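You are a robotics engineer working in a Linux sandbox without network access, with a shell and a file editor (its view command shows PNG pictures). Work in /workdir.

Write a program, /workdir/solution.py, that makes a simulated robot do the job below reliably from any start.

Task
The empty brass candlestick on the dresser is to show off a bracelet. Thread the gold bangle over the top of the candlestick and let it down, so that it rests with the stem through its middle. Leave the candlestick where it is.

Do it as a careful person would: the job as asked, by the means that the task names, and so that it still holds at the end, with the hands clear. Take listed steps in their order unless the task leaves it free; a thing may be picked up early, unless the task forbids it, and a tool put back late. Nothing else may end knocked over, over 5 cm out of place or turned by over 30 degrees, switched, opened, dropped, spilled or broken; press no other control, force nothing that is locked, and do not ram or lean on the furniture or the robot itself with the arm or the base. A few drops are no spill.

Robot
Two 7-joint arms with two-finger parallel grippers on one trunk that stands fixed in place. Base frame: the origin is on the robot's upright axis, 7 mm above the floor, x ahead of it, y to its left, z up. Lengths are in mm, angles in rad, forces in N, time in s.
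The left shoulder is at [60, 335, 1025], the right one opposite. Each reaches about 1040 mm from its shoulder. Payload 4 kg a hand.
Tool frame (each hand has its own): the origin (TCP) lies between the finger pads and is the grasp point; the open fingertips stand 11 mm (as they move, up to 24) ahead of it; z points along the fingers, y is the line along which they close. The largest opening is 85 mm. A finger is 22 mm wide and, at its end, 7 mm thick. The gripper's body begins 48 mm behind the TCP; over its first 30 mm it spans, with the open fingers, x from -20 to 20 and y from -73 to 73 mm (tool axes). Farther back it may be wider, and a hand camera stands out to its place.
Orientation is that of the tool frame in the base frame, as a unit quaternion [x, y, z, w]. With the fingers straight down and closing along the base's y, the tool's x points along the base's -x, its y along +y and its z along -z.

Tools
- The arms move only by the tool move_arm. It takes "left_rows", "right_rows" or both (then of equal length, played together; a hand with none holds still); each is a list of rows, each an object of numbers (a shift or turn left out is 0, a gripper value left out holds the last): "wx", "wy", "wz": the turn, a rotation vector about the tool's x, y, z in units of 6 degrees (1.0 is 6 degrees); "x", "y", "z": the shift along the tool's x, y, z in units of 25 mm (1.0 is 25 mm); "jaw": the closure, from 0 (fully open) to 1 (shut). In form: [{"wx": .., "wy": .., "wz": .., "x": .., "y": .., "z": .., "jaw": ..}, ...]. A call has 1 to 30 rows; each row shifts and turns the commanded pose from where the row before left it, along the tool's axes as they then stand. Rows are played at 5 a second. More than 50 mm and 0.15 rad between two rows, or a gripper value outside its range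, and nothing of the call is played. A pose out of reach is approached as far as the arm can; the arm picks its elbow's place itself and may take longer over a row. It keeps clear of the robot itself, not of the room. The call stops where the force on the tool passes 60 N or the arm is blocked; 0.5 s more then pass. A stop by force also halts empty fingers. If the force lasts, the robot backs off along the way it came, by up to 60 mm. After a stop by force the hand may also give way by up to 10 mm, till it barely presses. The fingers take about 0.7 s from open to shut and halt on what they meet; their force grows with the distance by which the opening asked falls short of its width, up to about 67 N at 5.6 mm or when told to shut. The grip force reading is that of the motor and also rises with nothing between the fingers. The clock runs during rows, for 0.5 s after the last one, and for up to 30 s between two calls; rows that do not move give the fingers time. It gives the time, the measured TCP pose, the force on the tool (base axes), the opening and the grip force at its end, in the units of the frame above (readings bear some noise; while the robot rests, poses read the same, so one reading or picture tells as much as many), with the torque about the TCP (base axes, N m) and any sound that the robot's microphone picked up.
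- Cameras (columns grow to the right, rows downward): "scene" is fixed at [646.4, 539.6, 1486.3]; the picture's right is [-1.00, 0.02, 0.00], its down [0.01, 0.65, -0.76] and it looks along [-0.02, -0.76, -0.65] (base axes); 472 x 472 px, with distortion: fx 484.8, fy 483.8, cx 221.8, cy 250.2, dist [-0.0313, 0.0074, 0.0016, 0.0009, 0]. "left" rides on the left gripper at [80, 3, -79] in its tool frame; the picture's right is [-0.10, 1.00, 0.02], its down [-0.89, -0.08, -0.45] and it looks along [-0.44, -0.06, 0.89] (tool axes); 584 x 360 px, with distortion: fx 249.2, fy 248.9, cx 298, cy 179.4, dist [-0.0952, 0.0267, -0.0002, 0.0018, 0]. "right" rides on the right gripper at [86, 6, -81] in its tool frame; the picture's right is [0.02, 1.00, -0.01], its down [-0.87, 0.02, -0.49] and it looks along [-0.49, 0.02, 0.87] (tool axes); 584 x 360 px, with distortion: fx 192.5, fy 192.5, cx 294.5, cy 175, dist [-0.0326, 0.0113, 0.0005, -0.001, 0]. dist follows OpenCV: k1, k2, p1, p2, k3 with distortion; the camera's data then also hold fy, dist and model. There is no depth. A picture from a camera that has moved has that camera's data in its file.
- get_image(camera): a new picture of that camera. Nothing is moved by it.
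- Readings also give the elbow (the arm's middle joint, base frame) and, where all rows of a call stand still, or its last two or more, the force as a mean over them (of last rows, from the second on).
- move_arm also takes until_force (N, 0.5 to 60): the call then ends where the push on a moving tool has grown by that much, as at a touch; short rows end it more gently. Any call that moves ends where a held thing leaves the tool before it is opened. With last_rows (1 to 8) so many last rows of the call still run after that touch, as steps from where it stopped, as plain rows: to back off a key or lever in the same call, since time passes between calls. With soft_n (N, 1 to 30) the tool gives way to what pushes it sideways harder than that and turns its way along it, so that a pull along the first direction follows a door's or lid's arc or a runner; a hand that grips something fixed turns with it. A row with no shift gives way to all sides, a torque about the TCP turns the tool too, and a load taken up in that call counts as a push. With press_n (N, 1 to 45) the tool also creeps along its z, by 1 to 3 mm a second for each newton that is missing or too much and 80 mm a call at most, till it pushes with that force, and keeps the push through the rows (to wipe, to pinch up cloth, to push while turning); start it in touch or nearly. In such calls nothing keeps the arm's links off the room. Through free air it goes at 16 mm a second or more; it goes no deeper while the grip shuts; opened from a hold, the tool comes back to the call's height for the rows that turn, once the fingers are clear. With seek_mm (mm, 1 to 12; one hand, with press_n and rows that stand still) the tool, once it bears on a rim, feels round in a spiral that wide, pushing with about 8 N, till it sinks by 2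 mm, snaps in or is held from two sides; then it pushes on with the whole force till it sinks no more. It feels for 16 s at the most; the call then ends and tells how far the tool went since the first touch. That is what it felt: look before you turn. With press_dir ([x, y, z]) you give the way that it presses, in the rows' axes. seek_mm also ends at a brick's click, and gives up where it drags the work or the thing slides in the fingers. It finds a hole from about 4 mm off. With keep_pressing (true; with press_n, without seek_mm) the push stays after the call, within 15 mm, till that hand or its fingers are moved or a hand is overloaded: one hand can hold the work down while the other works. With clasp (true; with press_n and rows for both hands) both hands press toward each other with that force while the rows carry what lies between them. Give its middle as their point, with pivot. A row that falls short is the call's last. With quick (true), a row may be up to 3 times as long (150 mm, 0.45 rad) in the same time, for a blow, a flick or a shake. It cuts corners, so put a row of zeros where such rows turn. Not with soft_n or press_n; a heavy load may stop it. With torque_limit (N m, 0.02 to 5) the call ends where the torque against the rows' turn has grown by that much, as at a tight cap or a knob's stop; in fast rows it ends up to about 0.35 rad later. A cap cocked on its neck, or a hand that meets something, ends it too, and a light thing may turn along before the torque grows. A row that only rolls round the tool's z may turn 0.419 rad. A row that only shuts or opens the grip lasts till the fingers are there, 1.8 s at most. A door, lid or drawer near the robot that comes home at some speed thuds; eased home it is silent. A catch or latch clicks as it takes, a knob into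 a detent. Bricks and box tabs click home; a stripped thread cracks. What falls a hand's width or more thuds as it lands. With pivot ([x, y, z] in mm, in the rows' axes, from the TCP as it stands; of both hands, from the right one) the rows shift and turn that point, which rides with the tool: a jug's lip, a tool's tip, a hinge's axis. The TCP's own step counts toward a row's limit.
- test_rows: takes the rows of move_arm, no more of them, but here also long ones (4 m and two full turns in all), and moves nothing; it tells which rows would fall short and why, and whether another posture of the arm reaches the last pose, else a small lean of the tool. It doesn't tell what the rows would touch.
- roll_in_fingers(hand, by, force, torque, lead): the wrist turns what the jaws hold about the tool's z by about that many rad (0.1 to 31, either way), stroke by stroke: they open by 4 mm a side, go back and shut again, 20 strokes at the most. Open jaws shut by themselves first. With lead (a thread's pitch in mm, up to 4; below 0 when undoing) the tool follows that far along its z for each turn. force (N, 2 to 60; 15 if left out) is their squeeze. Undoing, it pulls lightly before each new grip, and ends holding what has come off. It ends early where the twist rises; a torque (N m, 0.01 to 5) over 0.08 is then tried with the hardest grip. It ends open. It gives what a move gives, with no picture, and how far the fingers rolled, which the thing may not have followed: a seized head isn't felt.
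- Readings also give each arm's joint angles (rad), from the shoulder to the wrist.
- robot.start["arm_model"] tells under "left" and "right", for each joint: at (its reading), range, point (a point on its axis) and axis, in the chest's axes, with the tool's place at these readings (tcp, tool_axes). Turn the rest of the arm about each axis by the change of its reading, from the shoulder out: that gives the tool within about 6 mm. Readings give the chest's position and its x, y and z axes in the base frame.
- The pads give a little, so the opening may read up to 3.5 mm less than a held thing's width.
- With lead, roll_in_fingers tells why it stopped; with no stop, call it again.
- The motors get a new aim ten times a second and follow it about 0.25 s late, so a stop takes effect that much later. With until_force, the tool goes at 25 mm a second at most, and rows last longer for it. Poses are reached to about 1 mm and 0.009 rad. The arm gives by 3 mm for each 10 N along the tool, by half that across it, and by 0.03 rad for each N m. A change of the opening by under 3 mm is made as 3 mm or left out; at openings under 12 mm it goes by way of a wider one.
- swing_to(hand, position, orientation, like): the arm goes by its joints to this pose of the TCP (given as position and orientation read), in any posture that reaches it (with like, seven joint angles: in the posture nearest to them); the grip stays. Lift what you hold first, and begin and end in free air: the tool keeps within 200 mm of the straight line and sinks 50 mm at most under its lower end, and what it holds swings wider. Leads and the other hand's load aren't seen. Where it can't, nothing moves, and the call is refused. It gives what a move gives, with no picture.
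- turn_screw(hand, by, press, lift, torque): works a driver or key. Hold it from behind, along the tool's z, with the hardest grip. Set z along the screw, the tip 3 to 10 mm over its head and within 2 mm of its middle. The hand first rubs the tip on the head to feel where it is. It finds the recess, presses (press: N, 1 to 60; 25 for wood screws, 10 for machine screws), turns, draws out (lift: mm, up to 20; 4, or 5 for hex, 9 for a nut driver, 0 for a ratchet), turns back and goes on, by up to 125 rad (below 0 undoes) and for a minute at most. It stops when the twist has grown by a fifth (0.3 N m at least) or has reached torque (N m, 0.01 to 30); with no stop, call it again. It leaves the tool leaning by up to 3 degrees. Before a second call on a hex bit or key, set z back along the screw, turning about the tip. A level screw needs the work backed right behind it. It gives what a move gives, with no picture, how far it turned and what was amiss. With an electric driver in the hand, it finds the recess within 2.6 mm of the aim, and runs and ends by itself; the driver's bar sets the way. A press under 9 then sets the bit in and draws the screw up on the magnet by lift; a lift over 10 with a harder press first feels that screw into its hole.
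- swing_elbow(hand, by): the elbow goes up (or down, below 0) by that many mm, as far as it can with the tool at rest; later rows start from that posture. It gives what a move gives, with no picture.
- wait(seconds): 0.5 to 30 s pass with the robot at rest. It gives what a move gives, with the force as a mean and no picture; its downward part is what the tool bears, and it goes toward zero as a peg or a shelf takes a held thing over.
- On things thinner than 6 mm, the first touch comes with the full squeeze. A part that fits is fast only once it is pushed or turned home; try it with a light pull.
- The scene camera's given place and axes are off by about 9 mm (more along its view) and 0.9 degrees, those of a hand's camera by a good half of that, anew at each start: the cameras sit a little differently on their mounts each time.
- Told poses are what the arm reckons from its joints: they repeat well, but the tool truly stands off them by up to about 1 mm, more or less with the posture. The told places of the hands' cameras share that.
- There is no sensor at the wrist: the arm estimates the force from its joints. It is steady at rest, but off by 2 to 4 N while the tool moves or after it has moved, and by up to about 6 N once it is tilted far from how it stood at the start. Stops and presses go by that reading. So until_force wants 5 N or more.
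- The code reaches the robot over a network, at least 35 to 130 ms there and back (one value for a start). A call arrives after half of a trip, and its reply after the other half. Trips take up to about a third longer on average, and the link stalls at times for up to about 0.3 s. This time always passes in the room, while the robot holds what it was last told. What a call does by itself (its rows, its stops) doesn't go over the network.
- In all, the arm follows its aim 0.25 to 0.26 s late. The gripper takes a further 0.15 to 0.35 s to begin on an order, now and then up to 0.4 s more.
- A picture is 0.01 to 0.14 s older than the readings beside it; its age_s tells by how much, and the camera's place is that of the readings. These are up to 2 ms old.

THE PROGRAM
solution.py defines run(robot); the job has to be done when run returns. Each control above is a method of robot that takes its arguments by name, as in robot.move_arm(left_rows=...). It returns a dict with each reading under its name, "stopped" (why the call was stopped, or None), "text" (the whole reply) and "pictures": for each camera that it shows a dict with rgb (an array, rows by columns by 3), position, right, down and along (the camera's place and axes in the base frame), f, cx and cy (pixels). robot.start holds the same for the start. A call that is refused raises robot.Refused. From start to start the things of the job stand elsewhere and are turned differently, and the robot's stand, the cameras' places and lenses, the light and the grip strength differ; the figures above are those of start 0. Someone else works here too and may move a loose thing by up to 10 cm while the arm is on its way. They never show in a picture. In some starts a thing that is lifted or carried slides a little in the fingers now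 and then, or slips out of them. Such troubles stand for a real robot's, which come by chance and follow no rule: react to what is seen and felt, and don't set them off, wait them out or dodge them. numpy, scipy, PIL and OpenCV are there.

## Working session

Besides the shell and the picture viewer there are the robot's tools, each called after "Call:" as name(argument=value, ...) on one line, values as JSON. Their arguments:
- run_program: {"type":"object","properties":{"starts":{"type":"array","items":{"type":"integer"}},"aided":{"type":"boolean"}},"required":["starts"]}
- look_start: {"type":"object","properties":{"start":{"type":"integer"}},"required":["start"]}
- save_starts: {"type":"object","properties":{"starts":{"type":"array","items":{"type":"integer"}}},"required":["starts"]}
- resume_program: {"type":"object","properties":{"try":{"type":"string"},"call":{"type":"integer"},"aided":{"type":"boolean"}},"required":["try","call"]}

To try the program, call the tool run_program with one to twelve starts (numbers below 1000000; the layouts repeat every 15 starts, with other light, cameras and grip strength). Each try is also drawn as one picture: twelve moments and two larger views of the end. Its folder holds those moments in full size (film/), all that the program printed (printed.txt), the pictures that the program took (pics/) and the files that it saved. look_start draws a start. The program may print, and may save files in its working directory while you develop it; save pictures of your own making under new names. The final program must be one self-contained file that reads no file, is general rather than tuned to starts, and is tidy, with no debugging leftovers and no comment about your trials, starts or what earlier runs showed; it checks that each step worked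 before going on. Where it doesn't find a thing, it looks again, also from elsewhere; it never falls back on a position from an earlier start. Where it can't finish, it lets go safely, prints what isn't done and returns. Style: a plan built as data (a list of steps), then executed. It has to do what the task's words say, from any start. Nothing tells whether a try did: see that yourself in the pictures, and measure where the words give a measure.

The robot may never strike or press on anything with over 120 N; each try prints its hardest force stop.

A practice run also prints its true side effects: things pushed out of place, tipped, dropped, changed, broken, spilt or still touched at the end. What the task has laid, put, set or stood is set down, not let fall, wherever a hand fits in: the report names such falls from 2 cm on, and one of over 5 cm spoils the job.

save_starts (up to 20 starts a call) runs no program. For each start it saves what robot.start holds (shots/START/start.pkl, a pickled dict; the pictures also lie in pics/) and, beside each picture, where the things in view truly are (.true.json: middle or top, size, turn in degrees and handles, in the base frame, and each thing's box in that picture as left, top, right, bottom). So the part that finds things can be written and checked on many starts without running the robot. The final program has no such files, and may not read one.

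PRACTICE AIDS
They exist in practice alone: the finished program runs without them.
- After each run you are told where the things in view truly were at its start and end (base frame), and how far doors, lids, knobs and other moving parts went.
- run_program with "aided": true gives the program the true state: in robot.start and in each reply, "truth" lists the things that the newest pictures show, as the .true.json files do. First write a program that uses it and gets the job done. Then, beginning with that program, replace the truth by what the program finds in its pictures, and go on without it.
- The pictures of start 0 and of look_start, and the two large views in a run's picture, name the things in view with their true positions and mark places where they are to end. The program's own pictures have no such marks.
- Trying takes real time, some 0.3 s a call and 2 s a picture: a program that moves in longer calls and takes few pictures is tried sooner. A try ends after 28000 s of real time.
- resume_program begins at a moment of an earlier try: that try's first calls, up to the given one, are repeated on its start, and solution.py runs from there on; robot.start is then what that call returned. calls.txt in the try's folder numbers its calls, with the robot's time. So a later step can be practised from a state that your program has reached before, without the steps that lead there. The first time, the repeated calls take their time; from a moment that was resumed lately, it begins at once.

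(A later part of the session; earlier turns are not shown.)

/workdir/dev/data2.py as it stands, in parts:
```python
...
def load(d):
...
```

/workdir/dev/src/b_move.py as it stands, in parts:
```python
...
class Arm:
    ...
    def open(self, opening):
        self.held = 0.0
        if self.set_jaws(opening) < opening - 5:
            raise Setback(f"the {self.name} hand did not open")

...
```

```bash
cd /workdir/runs && head -75 012_start5/out.txt | cut -c1-260
```

```text
look from the front [0.0]
    swin l 5.5 [499.7, 570.3, 1300.1] F [0.5, -0.5, 0.2] w 85.1 [-1.1  0.1 -0.2  1.3 -0.7  1.3  1. ] [  65.  353. 1445.]  
    swin r 10.6 [499.9, -570.7, 1299.4] F [0.8, 1.2, 0.4] w 85.1 [-1.1  0.1 -0.2  1.3 -0.7  1.3  1. ] [  66. -353. 1445.]  
    move l 11.3 [499.9, 570.1, 1300.1] F [1.2, 1.3, -0.2] w 85.1 [-1.1  0.1 -0.2  1.3 -0.7  1.3  1. ] [  66.  353. 1445.]  
    move r 11.3 [500.3, -569.6, 1300.7] F [0.6, 0.7, 0.2] w 85.1 [-1.1  0.1 -0.2  1.3 -0.7  1.3  1. ] [  66. -352. 1445.]  
    move l 14.5 [491.0, 350.0, 1300.8] F [0.0, -1.1, -0.6] w 85.1 [-1.  -0.3 -0.4  1.6 -0.7  1.1  0.8] [  -8.  237. 1430.]  
    move r 14.5 [489.9, -349.2, 1299.4] F [0.1, 1.1, 1.7] w 85.1 [-1.  -0.3 -0.4  1.6 -0.7  1.1  0.8] [  -9. -237. 1429.]  
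    move l 16.6 [500.1, 129.3, 1299.3] F [0.2, 0.7, -0.2] w 85.1 [-1.3 -0.6 -1.   1.4 -0.6  1.1  0.1] [ -22.  102. 1369.]  
    move r 16.6 [499.7, -129.8, 1299.5] F [0.2, 0.9, 1.1] w 85.1 [-1.3 -0.6 -1.   1.4 -0.7  1.1  0.1] [ -22. -100. 1368.]  
look from above [0.0]
    move l 20.6 [629.9, 140.6, 1304.5] F [0.4, -0.7, -0.3] w 85.1 [-1.8 -0.6 -1.4  1.2 -0.7  1.1  0.1] [ 107.  106. 1378.]  
    move r 20.6 [629.8, -140.9, 1305.9] F [-1.3, 0.7, 2.0] w 85.1 [-1.8 -0.6 -1.4  1.2 -0.8  1.1  0.2] [ 108. -104. 1377.]  
    move l 22.5 [749.8, 139.2, 1304.6] F [0.5, 0.5, -0.4] w 85.1 [-2.4 -0.6 -1.8  0.8 -1.   1.2  0.3] [ 241.  146. 1357.]  
    move r 22.5 [750.0, -140.6, 1304.3] F [-0.1, 0.9, 2.2] w 85.1 [-2.4 -0.6 -1.8  0.8 -1.   1.2  0.3] [ 242. -145. 1357.]  
    move l 24.7 [770.1, 400.9, 1305.5] F [0.0, -1.0, 0.4] w 85.1 [-2.9 -0.6 -1.9  0.8 -1.2  1.3  0.6] [ 301.  266. 1364.]  
    move r 24.7 [769.9, -400.1, 1306.5] F [0.5, -0.2, 0.4] w 85.1 [-2.9 -0.6 -1.9  0.8 -1.2  1.3  0.6] [ 300. -264. 1364.]  
map the dresser []
  => Bangle(centre=array([713., 150., 865.]), radius=np.float64(32.23928713234797)) Candlestick(base=array([730.2, -62.4, 862.1]), height=np.float64(201.04777589232964)) None scores [2.12, 0.0, 0.8] cpu 4.2
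withdraw the left hand ['left']
    move l 32.2 [500.4, 399.1, 1298.8] F [1.0, -1.0, -0.7] w 85.1 [-1.7 -0.3 -0.8  1.5 -1.   1.4  1.1] [  71.  205. 1427.]  
withdraw the right hand ['right']
    move r 35.2 [500.0, -399.7, 1300.2] F [1.5, -0.1, 2.3] w 85.1 [-1.7 -0.3 -0.8  1.5 -1.   1.4  1.1] [  75. -201. 1425.]  
unwind the left arm ['']
    swin l 41.1 [499.9, 399.6, 1299.9] F [-0.9, 1.3, 0.1] w 85.1 [ 0.3 -0.2  0.6  1.6 -0.3  1.   0.5] [ -33.  368. 1433.]  
unwind the right arm ['']
    swin r 47.1 [500.5, -399.8, 1299.9] F [0.7, -0.5, 1.7] w 85.1 [ 0.3 -0.2  0.6  1.6 -0.3  1.   0.5] [ -33. -369. 1433.]  
reach for the bangle ['left', -98.3, 25.0, 1.0]
    move l 49.1 [499.7, 399.8, 1299.9] F [-0.9, 0.0, 0.2] w 25.5 [ 0.3 -0.2  0.6  1.6 -0.3  1.   0.5] [ -33.  368. 1433.]  
    move l 52.7 [746.8, 174.8, 1008.3] F [1.3, 1.6, 0.7] w 25.5 [ 0.1  1.1  0.6  0.3 -1.1  1.8  1.5] [ 435.  308. 1215.]  
    move l 54.6 [751.2, 146.9, 923.1] F [-0.1, 1.1, -0.4] w 25.5 [ 0.1  1.3  0.6  0.1 -1.   1.8  1.6] [ 464.  298. 1139.]  
    move l 59.3 [751.1, 145.4, 884.8] F [-0.4, 0.4, 2.7] w 25.5 [ 0.2  1.2  0.6  0.4 -1.   1.7  1.7] [ 455.  270. 1158.] stopped in row 20 (left hand): the force on the tool changed by as much as  
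    move l 60.0 [751.3, 145.9, 887.6] F [2.2, -0.1, 0.5] w 25.5 [ 0.2  1.2  0.6  0.3 -1.   1.7  1.7] [ 456.  275. 1155.]  
  => Bangle(centre=array([717.4, 147.4, 860.8]), radius=np.float64(32.19174875594068)) Candlestick(base=array([730.2, -62.4, 862.1]), height=np.float64(201.04777589232964)) None scores [2.12, 0.58, 0.8] cpu 0.4
bring the carrier near ['right', -8.3]
    move r 61.0 [500.3, -399.8, 1300.0] F [1.2, -0.1, 1.7] w 85.1 [ 0.3 -0.2  0.6  1.6 -0.3  1.   0.5] [ -33. -369. 1433.]  
    move r 65.8 [636.6, 130.1, 1117.9] F [1.6, 0.1, 2.4] w 85.1 [ 0.8  0.8 -0.4  1.1  1.4  1.3 -1.7] [ 261. -124. 1332.]  
  => Bangle(centre=array([717.4, 147.4, 860.8]), radius=np.float64(32.19174875594068)) Candlestick(base=array([730.2, -62.4, 862.1]), height=np.float64(201.04777589232964)) [-3.   0.   6.3] scores [2.12, 0.58, 0.8] cpu 0.1
withdraw the left hand ['left']
    move l 67.6 [747.7, 175.1, 1007.9] F [1.0, 0.2, -0.3] w 25.5 [ 0.1  1.1  0.5  0.3 -1.   1.8  1.5] [ 434.  311. 1216.]  
    move l 71.3 [498.7, 400.6, 1300.0] F [0.2, -0.3, 0.2] w 25.5 [ 0.3 -0.3  0.6  1.6 -0.3  1.   0.5] [ -35.  369. 1433.]  
    move l 73.1 [498.8, 400.7, 1300.0] F [0.2, -0.1, 0.6] w 85.1 [ 0.3 -0.3  0.6  1.6 -0.3  1.   0.5] [ -34.  369. 1433.]  
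withdraw the right hand ['right']
    move r 77.6 [498.6, -400.3, 1300.1] F [1.4, -0.4, 1.7] w 85.1 [ 0.6 -0.3  0.7  1.6 -0.1  1.   0.4] [ -38. -406. 1427.]  
look from the front [35.0]
    swin l 82.5 [499.4, 604.8, 1299.9] F [0.2, 0.1, 0.1] w 85.1 [-1.2  0.1 -0.3  1.3 -0.7  1.3  1.1] [  74.  383. 1442.]  
    swin r 86.8 [499.7, -534.8, 1300.5] F [-0.3, 1.1, 1.6] w 85.1 [-0.6 -0.   0.2  1.4 -0.7  1.2  1. ] [  50. -330. 1445.]  
    move l 87.5 [500.2, 605.2, 1300.0] F [0.0, 0.0, -0.1] w 85.1 [-1.2  0.1 -0.3  1.3 -0.7  1.3  1.1] [  74.  382. 1442.]  
    move r 87.5 [500.6, -535.7, 1299.4] F [-0.7, 1.3, 1.8] w 85.1 [-0.7 -0.   0.2  1.4 -0.7  1.2  1. ] [  53. -331. 1446.]  
    move l 89.6 [490.2, 384.7, 1300.5] F [-0.6, -1.3, 0.3] w 85.1 [-1.1 -0.2 -0.4  1.6 -0.8  1.2  0.9] [  10.  241. 1433.]  
    move r 89.6 [489.3, -314.5, 1300.1] F [0.9, 0.5, 1.0] w 85.1 [-0.5 -0.3 -0.2  1.6 -0.5  1.   0.5] [ -43. -280. 1430.]  
    move l 91.7 [500.7, 165.4, 1299.1] F [-0.7, 0.5, -1.7] w 85.1 [-1.3 -0.6 -0.9  1.5 -0.7  1.2  0.3] [ -15.   97. 1368.]  
    move r 91.7 [499.5, -94.4, 1299.7] F [0.1, 0.2, 0.8] w 85.1 [-1.1 -0.4 -1.3  1.4 -0.1  1.  -0.3] [ -22. -193. 1414.]  
look from above [35.0]
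    move l 95.0 [629.7, 175.5, 1305.3] F [0.0, -0.9, -0.5] w 85.1 [-1.9 -0.5 -1.4  1.2 -0.8  1.1  0.2] [ 112.  114. 1382.]  
    move r 95.0 [629.6, -105.7, 1305.7] F [-0.6, 0.4, 0.9] w 85.1 [-1.9 -0.4 -1.8  1.1 -0.3  1.  -0.1] [  99. -149. 1403.]  
    move l 96.5 [749.5, 174.4, 1305.8] F [-0.1, -0.8, -1.2] w 85.1 [-2.4 -0.6 -1.8  0.8 -1.   1.2  0.4] [ 242.  155. 1362.]  
    move r 96.5 [750.2, -103.7, 1305.7] F [0.7, -0.9, 1.6] w 85.1 [-2.4 -0.6 -2.1  0.7 -0.7  1.2  0.1] [ 234. -160. 1369.]  
    move l 99.0 [770.3, 435.9, 1305.6] F [-0.6, -0.3, -1.3] w 85.1 [-3.  -0.6 -1.9  0.7 -1.2  1.4  0.7] [ 310.  286. 1360.]  
    move r 99.0 [770.2, -365.2, 1304.8] F [0.8, 0.8, 1.7] w 85.1 [-2.9 -0.5 -2.2  0.8 -0.9  1.2  0.5] [ 268. -266. 1386.]  
map the dresser []
  => Bangle(centre=array([716., 150., 865.]), radius=np.float64(32.24761465074735)) Candlestick(base=array([730.5, -62.4, 862.1]), height=np.float64(201.37294584423222)) [-3.   0.   6.3] scores [1.79, 0.58, 0.78] cpu 4.1
withdraw the left hand ['left']
    move l 106.1 [500.0, 399.6, 1300.2] F [-0.3, -0.7, 1.0] w 85.1 [-1.8 -0.3 -0.8  1.5 -1.   1.4  1.1] [  85.  195. 1423.]  
withdraw the right hand ['right']
    move r 108.7 [499.3, -400.6, 1299.4] F [1.1, 0.0, 1.3] w 85.1 [-2.6  0.3 -2.3  1.5 -0.2  1.   0.5] [ -33. -371. 1433.]  
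unwind the left arm ['']
    swin l 114.8 [499.8, 399.8, 1300.3] F [0.3, 0.0, 0.8] w 85.1 [ 0.3 -0.2  0.6  1.6 -0.3  1.   0.5] [ -32.  366. 1434.]  
unwind the right arm ['']
    swin r 123.3 [500.1, -400.1, 1300.1] F [0.5, 0.5, 2.0] w 85.1 [ 0.3 -0.2  0.6  1.6 -0.3  1.   0.5] [ -32. -367. 1434.]  
reach for the bangle ['left', -98.4, 25.0, 1.0]
    move l 125.3 [499.6, 399.9, 1300.6] F [0.7, -0.7, -0.3] w 25.8 [ 0.3 -0.2  0.6  1.6 -0.3  1.   0.5] [ -32.  366. 1434.]  
    move l 129.1 [750.5, 174.5, 1008.5] F [0.0, 0.0, -0.5] w 25.8 [ 0.1  1.1  0.6  0.3 -1.1  1.8  1.5] [ 441.  316. 1204.]  
    move l 130.8 [751.2, 146.5, 924.4] F [0.3, 0.4, 0.9] w 25.8 [ 0.1  1.3  0.6  0.1 -1.   1.8  1.6] [ 460.  292. 1149.]  
    move l 135.7 [751.3, 146.2, 884.5] F [0.9, 0.9, 1.6] w 25.8 [ 0.2  1.3  0.6  0.3 -1.   1.7  1.7] [ 456.  271. 1153.] stopped in row 21 (left hand): the force on the tool changed by as much as  
    move l 136.5 [750.7, 146.1, 886.9] F [-0.1, -0.3, 1.0] w 25.8 [ 0.2  1.3  0.6  0.3 -1.   1.7  1.7] [ 457.  274. 1151.]  
```

```bash
cd /workdir/runs && grep -v -e "^    swin" 012_start6/out.txt | cut -c1-230 | awk '/^look from the front/{skip=1} /^map the/{skip=0} !skip' | head -150
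```

```text
map the dresser []
  => Bangle(centre=array([677., 147., 830.]), radius=np.float64(32.2225958801224)) Candlestick(base=array([805.4, 113.5, 827.1]), height=np.float64(204.71286548743512)) None scores [2.97, 0.0, 0.67] cpu 4.0
withdraw the left hand ['left']
    move l 33.5 [501.2, 399.5, 1300.9] F [2.8, -0.3, 0.4] w 85.2 [-1.7 -0.3 -0.8  1.5 -1.   1.4  1.1] [  72.  205. 1426.]  
withdraw the right hand ['right']
    move r 37.5 [501.5, -399.9, 1299.5] F [-0.8, -0.8, 0.4] w 85.2 [-2.4  0.3 -2.3  1.5 -0.1  1.   0.4] [ -36. -401. 1429.]  
unwind the left arm ['']
unwind the right arm ['']
reach for the bangle ['right', 73.0, 25.0, -1.0]
    move r 53.3 [500.1, -400.0, 1299.7] F [0.9, 0.4, -1.7] w 26.4 [ 0.3 -0.2  0.6  1.6 -0.3  1.   0.5] [ -31. -366. 1434.]  
    move r 58.2 [704.1, 116.3, 975.4] F [-0.3, -1.5, -0.6] w 26.4 [ 0.5  1.1  0.3  0.4 -0.6  1.4  0.9] [ 381. -142. 1220.]  
    move r 60.1 [701.2, 138.3, 888.3] F [-1.4, 1.2, 0.0] w 26.4 [ 0.6  1.1  0.3  0.6 -0.6  1.2  0.9] [ 380. -123. 1203.]  
  => Bangle(centre=array([670.9, 150. , 830. ]), radius=np.float64(32.00440091484919)) Candlestick(base=array([805.4, 113.5, 827.1]), height=np.float64(204.71286548743512)) None scores [2.97, 0.58, 0.67] cpu 0.3
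withdraw the left hand ['left']
withdraw the right hand ['right']
    move r 62.7 [700.2, 117.2, 975.7] F [1.2, -0.2, 0.2] w 26.4 [ 0.5  1.1  0.3  0.4 -0.6  1.4  0.9] [ 379. -142. 1225.]  
    move r 67.7 [501.9, -401.6, 1299.5] F [1.5, 1.4, -0.2] w 26.4 [ 0.4 -0.2  0.6  1.6 -0.3  1.   0.5] [ -29. -370. 1434.]  
    move r 69.3 [502.2, -401.6, 1299.0] F [1.3, 1.3, 0.0] w 85.2 [ 0.4 -0.2  0.6  1.6 -0.3  1.   0.5] [ -29. -370. 1434.]  
map the dresser []
  => Bangle(centre=array([593., 132., 830.]), radius=np.float64(32.22565955411962)) Candlestick(base=array([805.4, 113.7, 827.1]), height=np.float64(204.22668135843836)) None scores [2.17, 0.58, 0.68] cpu 3.9
withdraw the left hand ['left']
    move l 99.3 [499.7, 397.8, 1298.9] F [5.6, -1.1, 1.4] w 85.2 [-1.8 -0.3 -0.8  1.6 -1.   1.4  1.1] [  84.  192. 1422.]  
withdraw the right hand ['right']
    move r 101.9 [499.7, -399.4, 1300.8] F [2.8, -0.3, 0.3] w 85.2 [-2.6  0.2 -2.4  1.5 -0.2  1.   0.5] [ -32. -365. 1434.]  
unwind the left arm ['']
unwind the right arm ['']
reach for the bangle ['left', -48.6, 25.0, 1.0]
    move l 119.1 [499.9, 399.1, 1299.8] F [3.9, -1.0, 0.2] w 26.4 [ 0.3 -0.2  0.6  1.6 -0.3  1.   0.5] [ -33.  368. 1433.]  
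    move l 122.7 [601.2, 170.3, 974.2] F [2.4, -1.2, -2.2] w 26.4 [ 0.5  0.5  0.5  1.6 -0.7  0.9  1.2] [ 236.  246. 1398.]  
    move l 124.5 [612.2, 152.4, 888.2] F [1.2, -1.2, 0.4] w 26.4 [ 0.4  0.6  0.4  1.7 -0.9  0.7  1.3] [ 283.  231. 1368.]  
    move l 129.2 [611.2, 150.8, 850.8] F [2.8, -0.6, 1.8] w 26.4 [ 0.4  0.7  0.3  1.7 -0.9  0.6  1.4] [ 304.  235. 1355.] stopped in row 19 (left hand): the force on the tool changed by as much as  
    move l 130.7 [612.5, 151.7, 852.7] F [2.6, -1.6, -0.8] w 26.4 [ 0.4  0.7  0.4  1.7 -0.9  0.6  1.4] [ 303.  234. 1355.]  
  => Bangle(centre=array([588. , 128.7, 826.9]), radius=np.float64(32.30903002394156)) Candlestick(base=array([805.4, 113.7, 827.1]), height=np.float64(204.22668135843836)) None scores [2.17, 0.73, 0.68] cpu 0.4
bring the carrier near ['right', 41.4]
    move r 131.8 [500.1, -400.0, 1299.7] F [2.0, -0.7, -0.1] w 85.2 [ 0.3 -0.2  0.6  1.6 -0.3  1.   0.5] [ -31. -365. 1434.]  
    move r 137.7 [531.9, 80.0, 877.1] F [1.1, -0.2, -1.8] w 85.2 [ 3.1 -1.3  2.   2.2 -0.4 -1.2  1.2] [ 458. -347. 1161.]  
  => Bangle(centre=array([588. , 128.7, 826.9]), radius=np.float64(32.30903002394156)) Candlestick(base=array([805.4, 113.7, 827.1]), height=np.float64(204.22668135843836)) [-3.   0.   6.2] scores [2.17, 0.73, 0.68] cpu 0.1
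pinch the bangle ['left']
    move l 139.1 [610.6, 151.6, 851.0] F [1.4, -1.7, -0.2] w 26.4 [ 0.4  0.7  0.3  1.7 -0.9  0.6  1.4] [ 304.  235. 1354.]  
    move l 140.4 [610.5, 151.6, 851.1] F [1.5, -1.5, 0.2] w 5.9 [ 0.4  0.7  0.3  1.7 -0.9  0.6  1.4] [ 304.  235. 1354.]  
  => Bangle(centre=array([588. , 128.7, 826.9]), radius=np.float64(32.30903002394156)) Candlestick(base=array([805.4, 113.7, 824. ]), height=np.float64(207.36875554418498)) [-3.   0.   6.2] scores [2.17, 0.73, 0.68] cpu 0.0
hand it over ['left', 'right']
    move r 142.5 [587.5, 124.1, 846.5] F [0.3, 0.5, -1.6] w 85.2 [ 3.1 -1.5  1.8  2.  -0.4 -1.1  1.6] [ 480. -351. 1048.]  
    move l 143.5 [610.2, 151.8, 865.5] F [2.1, -1.4, -0.4] w 5.9 [ 0.4  0.6  0.4  1.7 -0.9  0.7  1.4] [ 295.  235. 1361.]  
    move r 144.9 [585.8, 124.6, 847.2] F [-1.2, 0.8, -0.7] w 69.1 [ 3.1 -1.5  1.8  2.  -0.4 -1.1  1.6] [ 480. -352. 1048.]  
    move l 146.1 [610.3, 151.4, 865.4] F [2.0, -1.1, 0.8] w 26.0 [ 0.4  0.6  0.4  1.7 -0.9  0.6  1.4] [ 295.  236. 1361.]  
  => Bangle(centre=array([590.3, 126.7, 826.9]), radius=np.float64(32.65557166254192)) Candlestick(base=array([805.4, 113.7, 824. ]), height=np.float64(207.36875554418498)) [-3.   0.   6.2] scores [2.17, 0.58, 0.68] cpu 0.1
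withdraw the helper ['left']
    move l 147.9 [602.5, 170.6, 974.7] F [2.5, -1.5, -0.5] w 26.0 [ 0.5  0.5  0.5  1.6 -0.7  0.9  1.2] [ 237.  248. 1398.]  
    move l 151.3 [499.0, 399.5, 1300.1] F [3.6, -1.0, 0.1] w 26.0 [ 0.3 -0.3  0.6  1.6 -0.2  1.   0.5] [ -34.  369. 1433.]  
    move l 152.9 [499.1, 399.2, 1299.9] F [3.4, -1.0, 0.3] w 85.2 [ 0.3 -0.3  0.6  1.6 -0.2  1.   0.5] [ -33.  369. 1433.]  
bring it over the cup ['right', 31.1]
    move r 155.1 [636.0, 118.7, 990.1] F [0.5, -1.7, -0.8] w 57.4 [ 3.  -1.2  1.6  1.8 -0.8 -1.   1.7] [ 456. -366. 1164.] stopped in row 8 (right hand): the held thing left the tool; the commanded  thud
  => Bangle(centre=array([590.3, 126.7, 826.9]), radius=np.float64(32.65557166254192)) Candlestick(base=array([805.4, 113.7, 824. ]), height=np.float64(207.36875554418498)) [-3.   0.   6.2] scores [2.17, 0.58, 0.68] cpu 0.0
withdraw the left hand ['left']
withdraw the right hand ['right']
    move r 159.7 [499.2, -400.5, 1299.7] F [0.2, 1.9, -0.4] w 57.4 [ 1.8 -0.9  0.6  1.6 -1.9 -1.6  2.5] [ 145. -645. 1290.]  
    move r 161.1 [499.3, -400.1, 1299.6] F [0.1, 1.9, -0.4] w 85.2 [ 1.8 -0.9  0.6  1.6 -1.9 -1.6  2.5] [ 145. -645. 1290.]  
map the dresser []
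  => Bangle(centre=array([611., 126., 827.]), radius=np.float64(32.0)) Candlestick(base=array([805.4, 113.7, 824. ]), height=np.float64(207.07712437711916)) [-3.   0.   6.2] scores [3.0, 0.58, 0.65] cpu 3.7
withdraw the left hand ['left']
    move l 194.6 [499.0, 401.1, 1299.4] F [2.6, -2.4, -0.9] w 85.2 [-2.5  0.3 -2.3  1.5 -0.1  1.   0.5] [ -38.  386. 1431.]  
withdraw the right hand ['right']
    move r 197.4 [499.4, -400.7, 1298.8] F [2.3, 0.2, -1.3] w 85.2 [-1.8 -0.3 -0.8  1.5 -1.   1.4  1.1] [  85. -195. 1423.]  
unwind the left arm ['']
unwind the right arm ['']
reach for the bangle ['left', -50.0, 25.0, 1.0]
    move l 213.8 [500.4, 399.9, 1299.7] F [2.9, -1.6, -0.2] w 26.4 [ 0.3 -0.2  0.6  1.6 -0.3  1.   0.5] [ -33.  368. 1433.]  
    move l 217.4 [619.6, 163.5, 970.5] F [3.4, -3.4, -0.8] w 26.4 [ 0.5  0.5  0.5  1.6 -0.7  0.9  1.2] [ 254.  241. 1387.]  
    move l 219.2 [629.2, 146.8, 885.7] F [1.3, -1.2, -0.2] w 26.4 [ 0.4  0.7  0.4  1.6 -0.9  0.7  1.3] [ 296.  227. 1358.]  
    move l 223.7 [628.8, 146.0, 850.8] F [2.1, -1.5, -1.0] w 26.4 [ 0.4  0.7  0.4  1.7 -0.9  0.7  1.4] [ 314.  227. 1344.] stopped in row 18 (left hand): the force on the tool changed by as much as  
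    move l 224.4 [627.8, 144.8, 853.7] F [2.3, -2.0, -1.1] w 26.4 [ 0.4  0.7  0.4  1.7 -0.9  0.7  1.4] [ 313.  230. 1346.]  
  => Bangle(centre=array([604.3, 123.7, 826.9]), radius=np.float64(32.25851484899665)) Candlestick(base=array([805.4, 113.7, 824. ]), height=np.float64(207.07712437711916)) [-3.   0.   6.2] scores [3.0, 0.74, 0.65] cpu 0.4
bring the carrier near ['right', 40.0]
    move r 225.4 [499.4, -399.5, 1300.5] F [1.9, -0.9, 0.1] w 85.2 [ 0.3 -0.2  0.6  1.6 -0.3  1.   0.5] [ -32. -367. 1434.]  
    move r 231.5 [547.1, 76.5, 877.1] F [0.9, 0.0, -0.7] w 85.2 [ 3.1 -1.2  2.   2.2 -0.4 -1.1  1.2] [ 453. -347. 1174.]  
  => Bangle(centre=array([604.3, 123.7, 826.9]), radius=np.float64(32.25851484899665)) Candlestick(base=array([805.4, 113.7, 824. ]), height=np.float64(207.07712437711916)) [-3.   0.   6.3] scores [3.0, 0.74, 0.65] cpu 0.1
pinch the bangle ['left']
    move l 232.7 [627.5, 146.4, 850.7] F [2.9, -1.9, -0.9] w 26.4 [ 0.4  0.7  0.4  1.7 -0.9  0.7  1.4] [ 313.  228. 1345.]  
    move l 234.1 [627.5, 146.4, 851.1] F [2.6, -0.9, 0.2] w 5.9 [ 0.4  0.7  0.4  1.7 -0.9  0.7  1.4] [ 313.  228. 1345.]  
  => Bangle(centre=array([604.3, 123.7, 826.9]), radius=np.float64(32.25851484899665)) Candlestick(base=array([805.4, 113.7, 824. ]), height=np.float64(207.0254083113159)) [-3.   0.   6.3] scores [3.0, 0.74, 0.65] cpu 0.0
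hand it over ['left', 'right']
    move r 236.1 [603.1, 120.2, 848.5] F [-0.3, -0.6, -2.0] w 85.2 [ 3.1 -1.5  1.8  1.9 -0.4 -1.1  1.5] [ 479. -351. 1058.]  
    move l 237.1 [626.8, 146.4, 865.8] F [0.1, -2.1, -1.3] w 5.9 [ 0.4  0.7  0.4  1.7 -0.9  0.7  1.4] [ 305.  228. 1352.]  
    move r 238.5 [600.4, 121.5, 848.2] F [-1.1, 0.3, -0.2] w 69.8 [ 3.1 -1.5  1.8  2.  -0.4 -1.1  1.5] [ 479. -352. 1058.]  
    move l 239.7 [627.3, 146.6, 865.5] F [0.9, -1.4, -0.1] w 26.0 [ 0.4  0.7  0.4  1.7 -0.9  0.7  1.4] [ 305.  229. 1352.]  
  => Bangle(centre=array([606.1, 122.9, 826.9]), radius=np.float64(31.878913692241394)) Candlestick(base=array([805.4, 113.7, 824. ]), height=np.float64(207.0254083113159)) [-3.   0.   6.3] scores [3.0, 0.58, 0.65] cpu 0.1
withdraw the helper ['left']
    move l 241.3 [621.8, 164.2, 970.5] F [1.2, -1.4, -1.7] w 26.0 [ 0.5  0.5  0.5  1.5 -0.7  0.9  1.2] [ 256.  240. 1386.]  
    move l 244.9 [498.5, 400.5, 1299.4] F [2.0, -1.0, 2.7] w 26.0 [ 0.3 -0.3  0.6  1.6 -0.3  1.   0.5] [ -35.  371. 1433.]  
    move l 246.5 [498.5, 400.5, 1299.5] F [2.0, -1.2, 2.7] w 85.2 [ 0.3 -0.3  0.6  1.6 -0.3  1.   0.5] [ -34.  371. 1433.]  
bring it over the cup ['right', 31.1]
    move r 250.0 [756.8, 100.7, 1083.6] F [0.0, 1.8, -2.0] w 69.8 [ 3.1 -1.1  1.6  1.4 -1.1 -0.8  2.1] [ 437. -350. 1212.]  
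  => Bangle(centre=array([606.1, 122.9, 826.9]), radius=np.float64(31.878913692241394)) Candlestick(base=array([805.4, 113.7, 824. ]), height=np.float64(207.0254083113159)) [-3.   0.   6.3] scores [3.0, 0.58, 0.65] cpu 0.1
withdraw the left hand ['left']
withdraw the right hand ['right']
    move r 254.2 [604.0, 119.5, 851.8] F [1.0, 0.2, -0.2] w 69.1 [ 3.1 -1.5  1.8  1.9 -0.4 -1.1  1.5] [ 479. -350. 1063.]  
    move r 256.4 [603.7, 119.8, 841.3] F [1.1, 0.9, 0.8] w 69.1 [ 3.1 -1.5  1.8  1.9 -0.4 -1.1  1.5] [ 480. -353. 1050.] stopped in row 8 (right hand): the force on the tool changed by as much as  
    move r 257.6 [603.7, 119.8, 841.2] F [1.4, 1.1, 0.2] w 84.9 [ 3.1 -1.5  1.8  1.9 -0.4 -1.1  1.5] [ 480. -353. 1049.]  
    move r 259.4 [603.3, 119.8, 874.4] F [1.0, -0.2, -2.8] w 84.9 [ 3.1 -1.4  1.8  2.  -0.4 -1.1  1.5] [ 476. -354. 1082.]  
    move r 264.4 [497.2, -396.4, 1303.8] F [1.1, 0.5, -0.5] w 84.9 [ 1.8 -0.9  0.6  1.6 -2.  -1.6  2.5] [ 139. -639. 1300.]  
map the dresser []
  => Bangle(centre=array([614., 123., 827.]), radius=np.float64(32.0)) Candlestick(base=array([805.5, 113.7, 824. ]), height=np.float64(207.18532895718073)) [-3.   0.   6.3] scores [2.59, 0.58, 0.67] cpu 4.1
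withdraw the left hand ['left']
    move l 300.4 [500.0, 399.4, 1299.1] F [1.4, -0.4, -0.9] w 85.2 [-1.7 -0.3 -0.8  1.5 -1.   1.4  1.1] [  70.  205. 1426.]  
withdraw the right hand ['right']
    move r 303.8 [499.7, -399.9, 1299.3] F [2.7, -0.5, -0.4] w 84.9 [-1.7 -0.3 -0.8  1.6 -1.   1.4  1.1] [  69. -204. 1426.]  
unwind the left arm ['']
unwind the right arm ['']
reach for the bangle ['right', 54.0, 25.0, -1.0]
    move r 317.6 [499.8, -400.0, 1299.7] F [0.1, 1.9, -0.1] w 26.0 [ 0.3 -0.2  0.6  1.6 -0.3  1.   0.5] [ -33. -368. 1433.]  
    move r 322.2 [625.3, 86.9, 971.0] F [1.1, 0.1, 0.7] w 26.0 [ 0.7  0.7  0.2  1.1 -0.4  0.9  0.6] [ 283. -160. 1339.]  
    move r 324.1 [634.7, 104.8, 885.5] F [0.1, -0.6, -0.3] w 26.0 [ 0.7  0.8  0.2  1.2 -0.4  0.7  0.6] [ 308. -135. 1303.]  
    move r 328.2 [631.1, 103.3, 851.0] F [-0.6, -0.9, 2.1] w 26.0 [ 0.7  0.9  0.2  1.2 -0.5  0.7  0.7] [ 319. -135. 1293.] stopped in row 16 (right hand): the force on the tool changed by as much as 
    move r 328.9 [633.4, 104.3, 854.2] F [0.6, -0.7, 0.0] w 26.0 [ 0.7  0.9  0.2  1.2 -0.5  0.7  0.7] [ 319. -135. 1292.]  
  => Bangle(centre=array([607.9, 124.4, 827.1]), radius=np.float64(31.993428377983)) Candlestick(base=array([805.5, 113.7, 824. ]), height=np.float64(207.18532895718073)) [-3.   0.   6.3] scores [2.59, 0.66, 0.67] cpu 0.4
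bring the carrier near ['left', -36.0]
    move l 330.0 [499.6, 399.7, 1300.5] F [3.3, -1.0, -0.6] w 85.2 [ 0.3 -0.2  0.6  1.6 -0.3  1.   0.5] [ -33.  368. 1433.]  
    move l 335.1 [548.0, 168.6, 877.1] F [2.9, -1.3, -1.0] w 85.2 [ 2.3 -1.3  1.9  2.5 -0.2 -0.9  1.5] [ 342.  625. 1129.]  
  => Bangle(centre=array([607.9, 124.4, 827.1]), radius=np.float64(31.993428377983)) Candlestick(base=array([805.5, 113.7, 824. ]), height=np.float64(207.18532895718073)) [-3.   0.   6.4] scores [2.59, 0.66, 0.67] cpu 0.0
pinch the bangle ['right']
    move r 336.3 [632.3, 103.2, 851.1] F [1.3, -0.4, 1.1] w 26.0 [ 0.7  0.9  0.2  1.2 -0.5  0.7  0.7] [ 319. -134. 1292.]  
    move r 337.7 [632.3, 103.3, 851.6] F [1.6, 0.6, 1.3] w 7.8 [ 0.7  0.9  0.2  1.2 -0.5  0.7  0.7] [ 319. -134. 1293.]  
  => Bangle(centre=array([607.9, 124.4, 827.1]), radius=np.float64(31.993428377983)) Candlestick(base=array([805.5, 113.7, 824.2]), height=np.float64(206.96178294423657)) [-3.   0.   6.4] scores [2.59, 0.66, 0.67] cpu 0.0
hand it over ['right', 'left']
    move l 339.7 [605.4, 129.0, 848.5] F [3.4, -2.1, -0.3] w 85.2 [ 2.4 -1.4  1.9  2.3 -0.2 -0.9  1.5] [ 386.  587. 1096.]  
    move r 340.7 [632.4, 103.0, 866.0] F [0.7, 0.5, -2.5] w 7.8 [ 0.7  0.9  0.2  1.2 -0.4  0.7  0.6] [ 314. -136. 1298.]  
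    move l 341.9 [605.0, 128.9, 848.6] F [2.3, -3.4, 0.3] w 71.3 [ 2.4 -1.4  1.9  2.3 -0.2 -0.9  1.5] [ 385.  588. 1096.]  
    move r 343.1 [632.0, 103.1, 866.0] F [0.6, 0.2, -1.7] w 26.0 [ 0.7  0.9  0.2  1.2 -0.4  0.7  0.6] [ 314. -136. 1299.]  
  => Bangle(centre=array([609.1, 126.2, 827.1]), radius=np.float64(33.25078886096607)) Candlestick(base=array([805.5, 113.7, 824.2]), height=np.float64(206.96178294423657)) [-3.   0.   6.4] scores [2.59, 0.59, 0.67] cpu 0.2
withdraw the helper ['right']
    move r 344.7 [627.0, 85.5, 970.7] F [1.7, -0.5, -1.6] w 26.0 [ 0.7  0.7  0.2  1.1 -0.4  0.9  0.6] [ 284. -163. 1339.]  
    move r 349.4 [499.7, -398.8, 1301.7] F [1.3, 0.8, -2.5] w 26.0 [ 0.3 -0.2  0.6  1.6 -0.3  1.   0.5] [ -33. -369. 1433.]  
    move r 351.0 [499.7, -398.6, 1301.5] F [1.3, 0.7, -2.4] w 85.2 [ 0.3 -0.2  0.6  1.6 -0.2  1.   0.5] [ -33. -369. 1433.]  
bring it over the cup ['left', -16.6]
    move l 355.6 [777.6, 123.8, 1095.8] F [3.6, -1.7, 0.3] w 71.3 [ 2.7 -0.7  2.   1.6 -1.2 -0.5  1.7] [ 322.  429. 1340.]  
    move l 357.0 [793.5, 114.0, 1063.6] F [2.5, -1.4, -0.3] w 71.3 [ 2.8 -0.8  2.   1.6 -1.1 -0.6  1.6] [ 351.  427. 1314.]  
    move l 359.9 [644.8, 158.8, 1159.0] F [3.2, -0.8, 0.9] w 71.3 [ 2.3 -0.3  1.8  1.9 -1.5 -0.4  1.7] [ 160.  424. 1423.]  
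    move l 363.3 [771.5, 121.0, 1097.6] F [2.5, -0.7, -1.2] w 71.3 [ 2.7 -0.7  2.   1.7 -1.2 -0.5  1.7] [ 319.  430. 1341.]  
    move l 364.8 [795.0, 113.0, 1061.9] F [4.9, -1.3, 0.8] w 71.3 [ 2.8 -0.8  2.   1.6 -1.1 -0.6  1.6] [ 352.  428. 1311.]  
    move l 367.8 [645.9, 157.3, 1156.8] F [1.9, -1.7, 0.1] w 71.3 [ 2.3 -0.3  1.8  1.9 -1.5 -0.4  1.7] [ 162.  422. 1423.]  
    move l 370.5 [774.0, 120.7, 1095.6] F [3.1, -2.6, 0.0] w 71.3 [ 2.7 -0.7  2.   1.6 -1.2 -0.5  1.7] [ 321.  429. 1340.]  
    move l 372.1 [802.3, 109.1, 1050.1] F [3.6, -1.8, -0.6] w 71.3 [ 2.8 -0.9  2.1  1.6 -1.  -0.6  1.6] [ 363.  425. 1302.]  
    move l 375.0 [653.7, 154.7, 1144.7] F [4.3, -2.7, 0.4] w 71.3 [ 2.4 -0.4  1.8  1.9 -1.3 -0.4  1.6] [ 182.  432. 1414.]  
    move l 377.7 [772.2, 121.3, 1095.9] F [3.1, -2.3, 0.1] w 70.4 [ 2.7 -0.7  2.   1.7 -1.2 -0.5  1.7] [ 320.  429. 1341.]  
    move l 379.2 [796.1, 113.4, 1065.5] F [2.6, -1.7, 1.0] w 70.4 [ 2.8 -0.8  2.   1.6 -1.1 -0.6  1.6] [ 350.  426. 1314.]  
  => Bangle(centre=array([609.1, 126.2, 827.1]), radius=np.float64(33.25078886096607)) Candlestick(base=array([801.6, 111.2, 824.2]), height=np.float64(204.6471774945471)) [-3.5 -0.3  5.5] scores [2.59, 0.79, 0.57] cpu 2.7
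let it down the stem ['left']
    move l 382.4 [797.9, 112.0, 1017.8] F [4.0, -1.3, 1.1] w 70.4 [ 2.8 -0.9  2.   1.6 -0.9 -0.6  1.5] [ 376.  433. 1283.]  
    move l 386.5 [799.5, 111.5, 955.0] F [2.9, -0.5, 0.5] w 70.4 [ 2.8 -1.1  2.   1.7 -0.7 -0.7  1.4] [ 408.  444. 1232.]  
```

View /workdir/runs/012_start5/film.png

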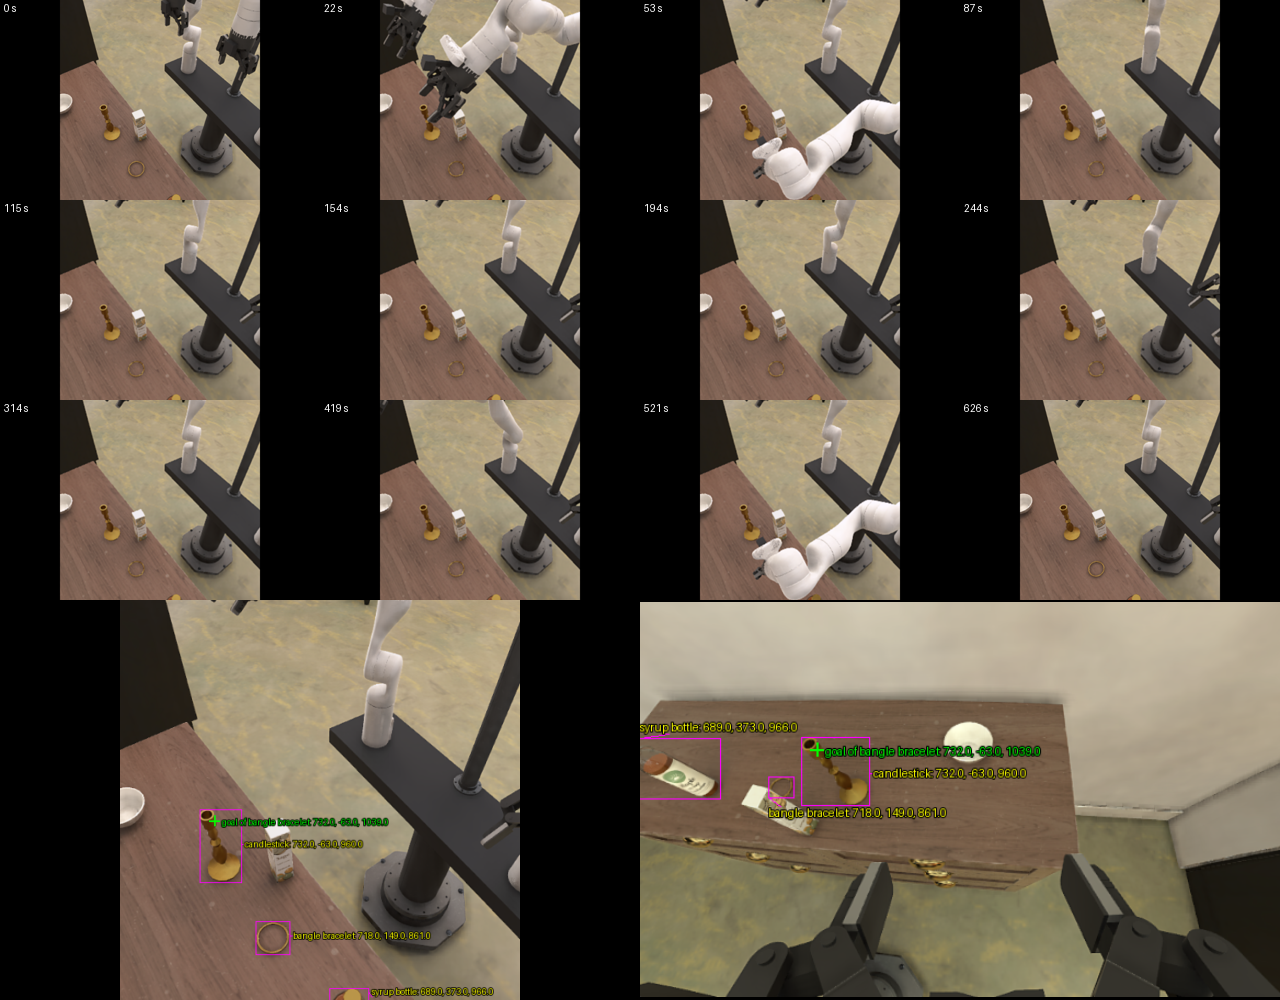

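```bash
cd /workdir/dev && cat > txt.py <<'E'
import pickle,sys
L=pickle.load(open(sys.argv[1]+'/log.pkl','rb'))
for t,r in L:
    if 'clock' in r and any(abs(r['clock']-float(c))<0.06 for c in sys.argv[2:]): print(t); print(r['text']); print('-----')
E
python txt.py ../runs/012_start5 65.8; python txt.py ../runs/012_start6 250.0 155.1; python - <<'E'
import pickle,numpy as np
L=pickle.load(open('/workdir/runs/012_start5/log.pkl','rb'))
import pprint; pprint.pprint(L[0][1]['arm_model'],width=200)
E
```

```text
bring the carrier near
clock: 65.8
left_position: [751.1, 145.7, 887.8]
left_orientation: [-0.638, 0.738, -0.142, -0.165]
left_ft_force: [1.1, 0.7, 1.5]
left_torque: [0.05, 0.04, 0.16]
left_grip_width: 25.5
left_gripper_force: 0.0
left_joint angles: [0.155, 1.248, 0.588, 0.325, -0.99, 1.688, 1.702]
left_elbow: [456.1, 273.9, 1154.9]
right_position: [636.6, 130.1, 1117.9]
right_orientation: [0.854, -0.053, 0.517, 0.032]
right_ft_force: [1.6, 0.1, 2.4]
right_torque: [0.07, 0.35, -0.09]
right_grip_width: 85.1
right_gripper_force: 0.1
right_joint angles: [0.819, 0.759, -0.426, 1.101, 1.429, 1.253, -1.672]
right_elbow: [261.0, -124.1, 1332.0]
right hand out of reach, approached as far as the arm can: row 19 (row 19: the arm would meet the other arm; short by 31.0 mm and 0.017 rad)
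right joints allow a turn about the tool's z of: [1.396, -0.873]
chest position: [-0.1, 0.1, 1024.9]
chest axes: [[1.0, 0.0, 0.0], [0.0, 1.0, 0.0], [0.0, 0.0, 1.0]]
-----
bring it over the cup
clock: 155.1
left_position: [499.1, 399.3, 1299.9]
left_orientation: [0.904, -0.077, 0.42, 0.033]
left_ft_force: [3.4, -0.7, 0.2]
left_torque: [-0.09, 0.43, 0.05]
left_grip_width: 85.2
left_gripper_force: 0.0
left_joint angles: [0.333, -0.251, 0.567, 1.573, -0.239, 0.988, 0.494]
left_elbow: [-33.9, 369.0, 1433.0]
right_position: [636.0, 118.7, 990.1]
right_orientation: [0.805, 0.285, 0.491, -0.175]
right_ft_force: [0.5, -1.7, -0.8]
right_torque: [0.17, -0.17, 0.33]
right_grip_width: 57.4
right_gripper_force: 0.1
right_joint angles: [3.021, -1.25, 1.62, 1.82, -0.787, -1.0, 1.737]
right_elbow: [456.1, -366.0, 1164.0]
right joints allow a turn about the tool's z of: [5.061, -1.571]
chest position: [0.1, -0.0, 1024.8]
chest axes: [[1.0, 0.0, 0.0], [0.0, 1.0, 0.0], [0.0, 0.0, 1.0]]
heard: thud
stopped in row 8 (right hand): the held thing left the tool; the commanded pose is now the measured one
-----
bring it over the cup
clock: 250.0
left_position: [498.4, 400.6, 1299.5]
left_orientation: [0.903, -0.077, 0.422, 0.039]
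left_ft_force: [2.3, -0.8, 2.3]
left_torque: [-0.14, 0.54, 0.16]
left_grip_width: 85.2
left_gripper_force: 0.0
left_joint angles: [0.346, -0.255, 0.586, 1.578, -0.251, 0.986, 0.506]
left_elbow: [-35.0, 371.0, 1433.1]
right_position: [756.8, 100.7, 1083.6]
right_orientation: [0.818, 0.236, 0.503, -0.147]
right_ft_force: [0.0, 1.8, -2.0]
right_torque: [-0.01, -0.24, -0.19]
right_grip_width: 69.8
right_gripper_force: 51.6
right_joint angles: [3.058, -1.126, 1.644, 1.381, -1.117, -0.843, 2.063]
right_elbow: [436.9, -350.1, 1211.9]
right hand out of reach, approached as far as the arm can: row 14 (row 14: joint 1 at its end (1 is at the shoulder); short by 4.0 mm and 0.0 rad)
right joints allow a turn about the tool's z of: [5.061, -1.047]
chest position: [0.1, -0.0, 1024.8]
chest axes: [[1.0, 0.0, 0.0], [0.0, 1.0, 0.0], [0.0, 0.0, 1.0]]
-----
{'left': {'at': [0.47578, 0.05986, -0.0473, 1.12975, 0.00227, 1.95302, 2.62061],
          'axis': [[0.0, 0.0, -1.0], [0.458, 0.889, 0.0], [0.0532, -0.0274, 0.9982], [0.4994, 0.8663, -0.0028], [0.8047, -0.4627, 0.3721], [0.4987, 0.8668, -0.0007], [-0.0011, -0.0001, -1.0]],
          'point': [[60.0, 330.0, -128.4], [62.5, 334.8, 0.0], [76.6, 334.7, 210.0], [84.6, 323.4, 420.0], [249.1, 221.4, 497.6], [334.3, 172.3, 537.0], [334.0, 172.1, 369.6]],
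          'range': [[-3.05433, 3.05433], [-2.19911, 2.19911], [-3.05433, 3.05433], [0.03491, 2.53073], [-3.05433, 3.05433], [-2.04204, 2.04204], [-3.05433, 3.05433]],
          'slides': [False, False, False, False, False, False, False],
          'tcp': [333.8, 172.1, 227.5],
          'tool_axes': [[-1.0, 0.0012, 0.0011], [0.0012, 1.0, -0.0001], [-0.0011, -0.0001, -1.0]]},
 'right': {'at': [0.54123, 0.14399, -0.0562, 1.03428, 0.00908, 1.96472, 2.54818],
           'axis': [[0.0, 0.0, 1.0], [-0.5152, 0.8571, 0.0], [-0.1231, -0.074, -0.9896], [-0.5621, 0.827, 0.0081], [-0.7658, -0.5168, -0.3826], [-0.5592, 0.829, -0.0004], [0.0009, 0.001, 1.0]],
           'point': [[60.0, -330.0, -128.4], [62.8, -334.6, 0.0], [91.9, -324.5, 208.2], [114.2, -303.7, 416.5], [270.3, -190.7, 496.3], [351.3, -135.8, 536.8], [351.1, -135.8, 369.3]],
           'range': [[-3.05433, 3.05433], [-2.19911, 2.19911], [-3.05433, 3.05433], [0.03491, 2.53073], [-3.05433, 3.05433], [-2.04204, 2.04204], [-3.05433, 3.05433]],
           'slides': [False, False, False, False, False, False, False],
           'tcp': [351.0, -136.0, 227.3],
           'tool_axes': [[-1.0, -0.0001, 0.0009], [-0.0001, 1.0, -0.001], [-0.0009, -0.001, -1.0]]}}
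```

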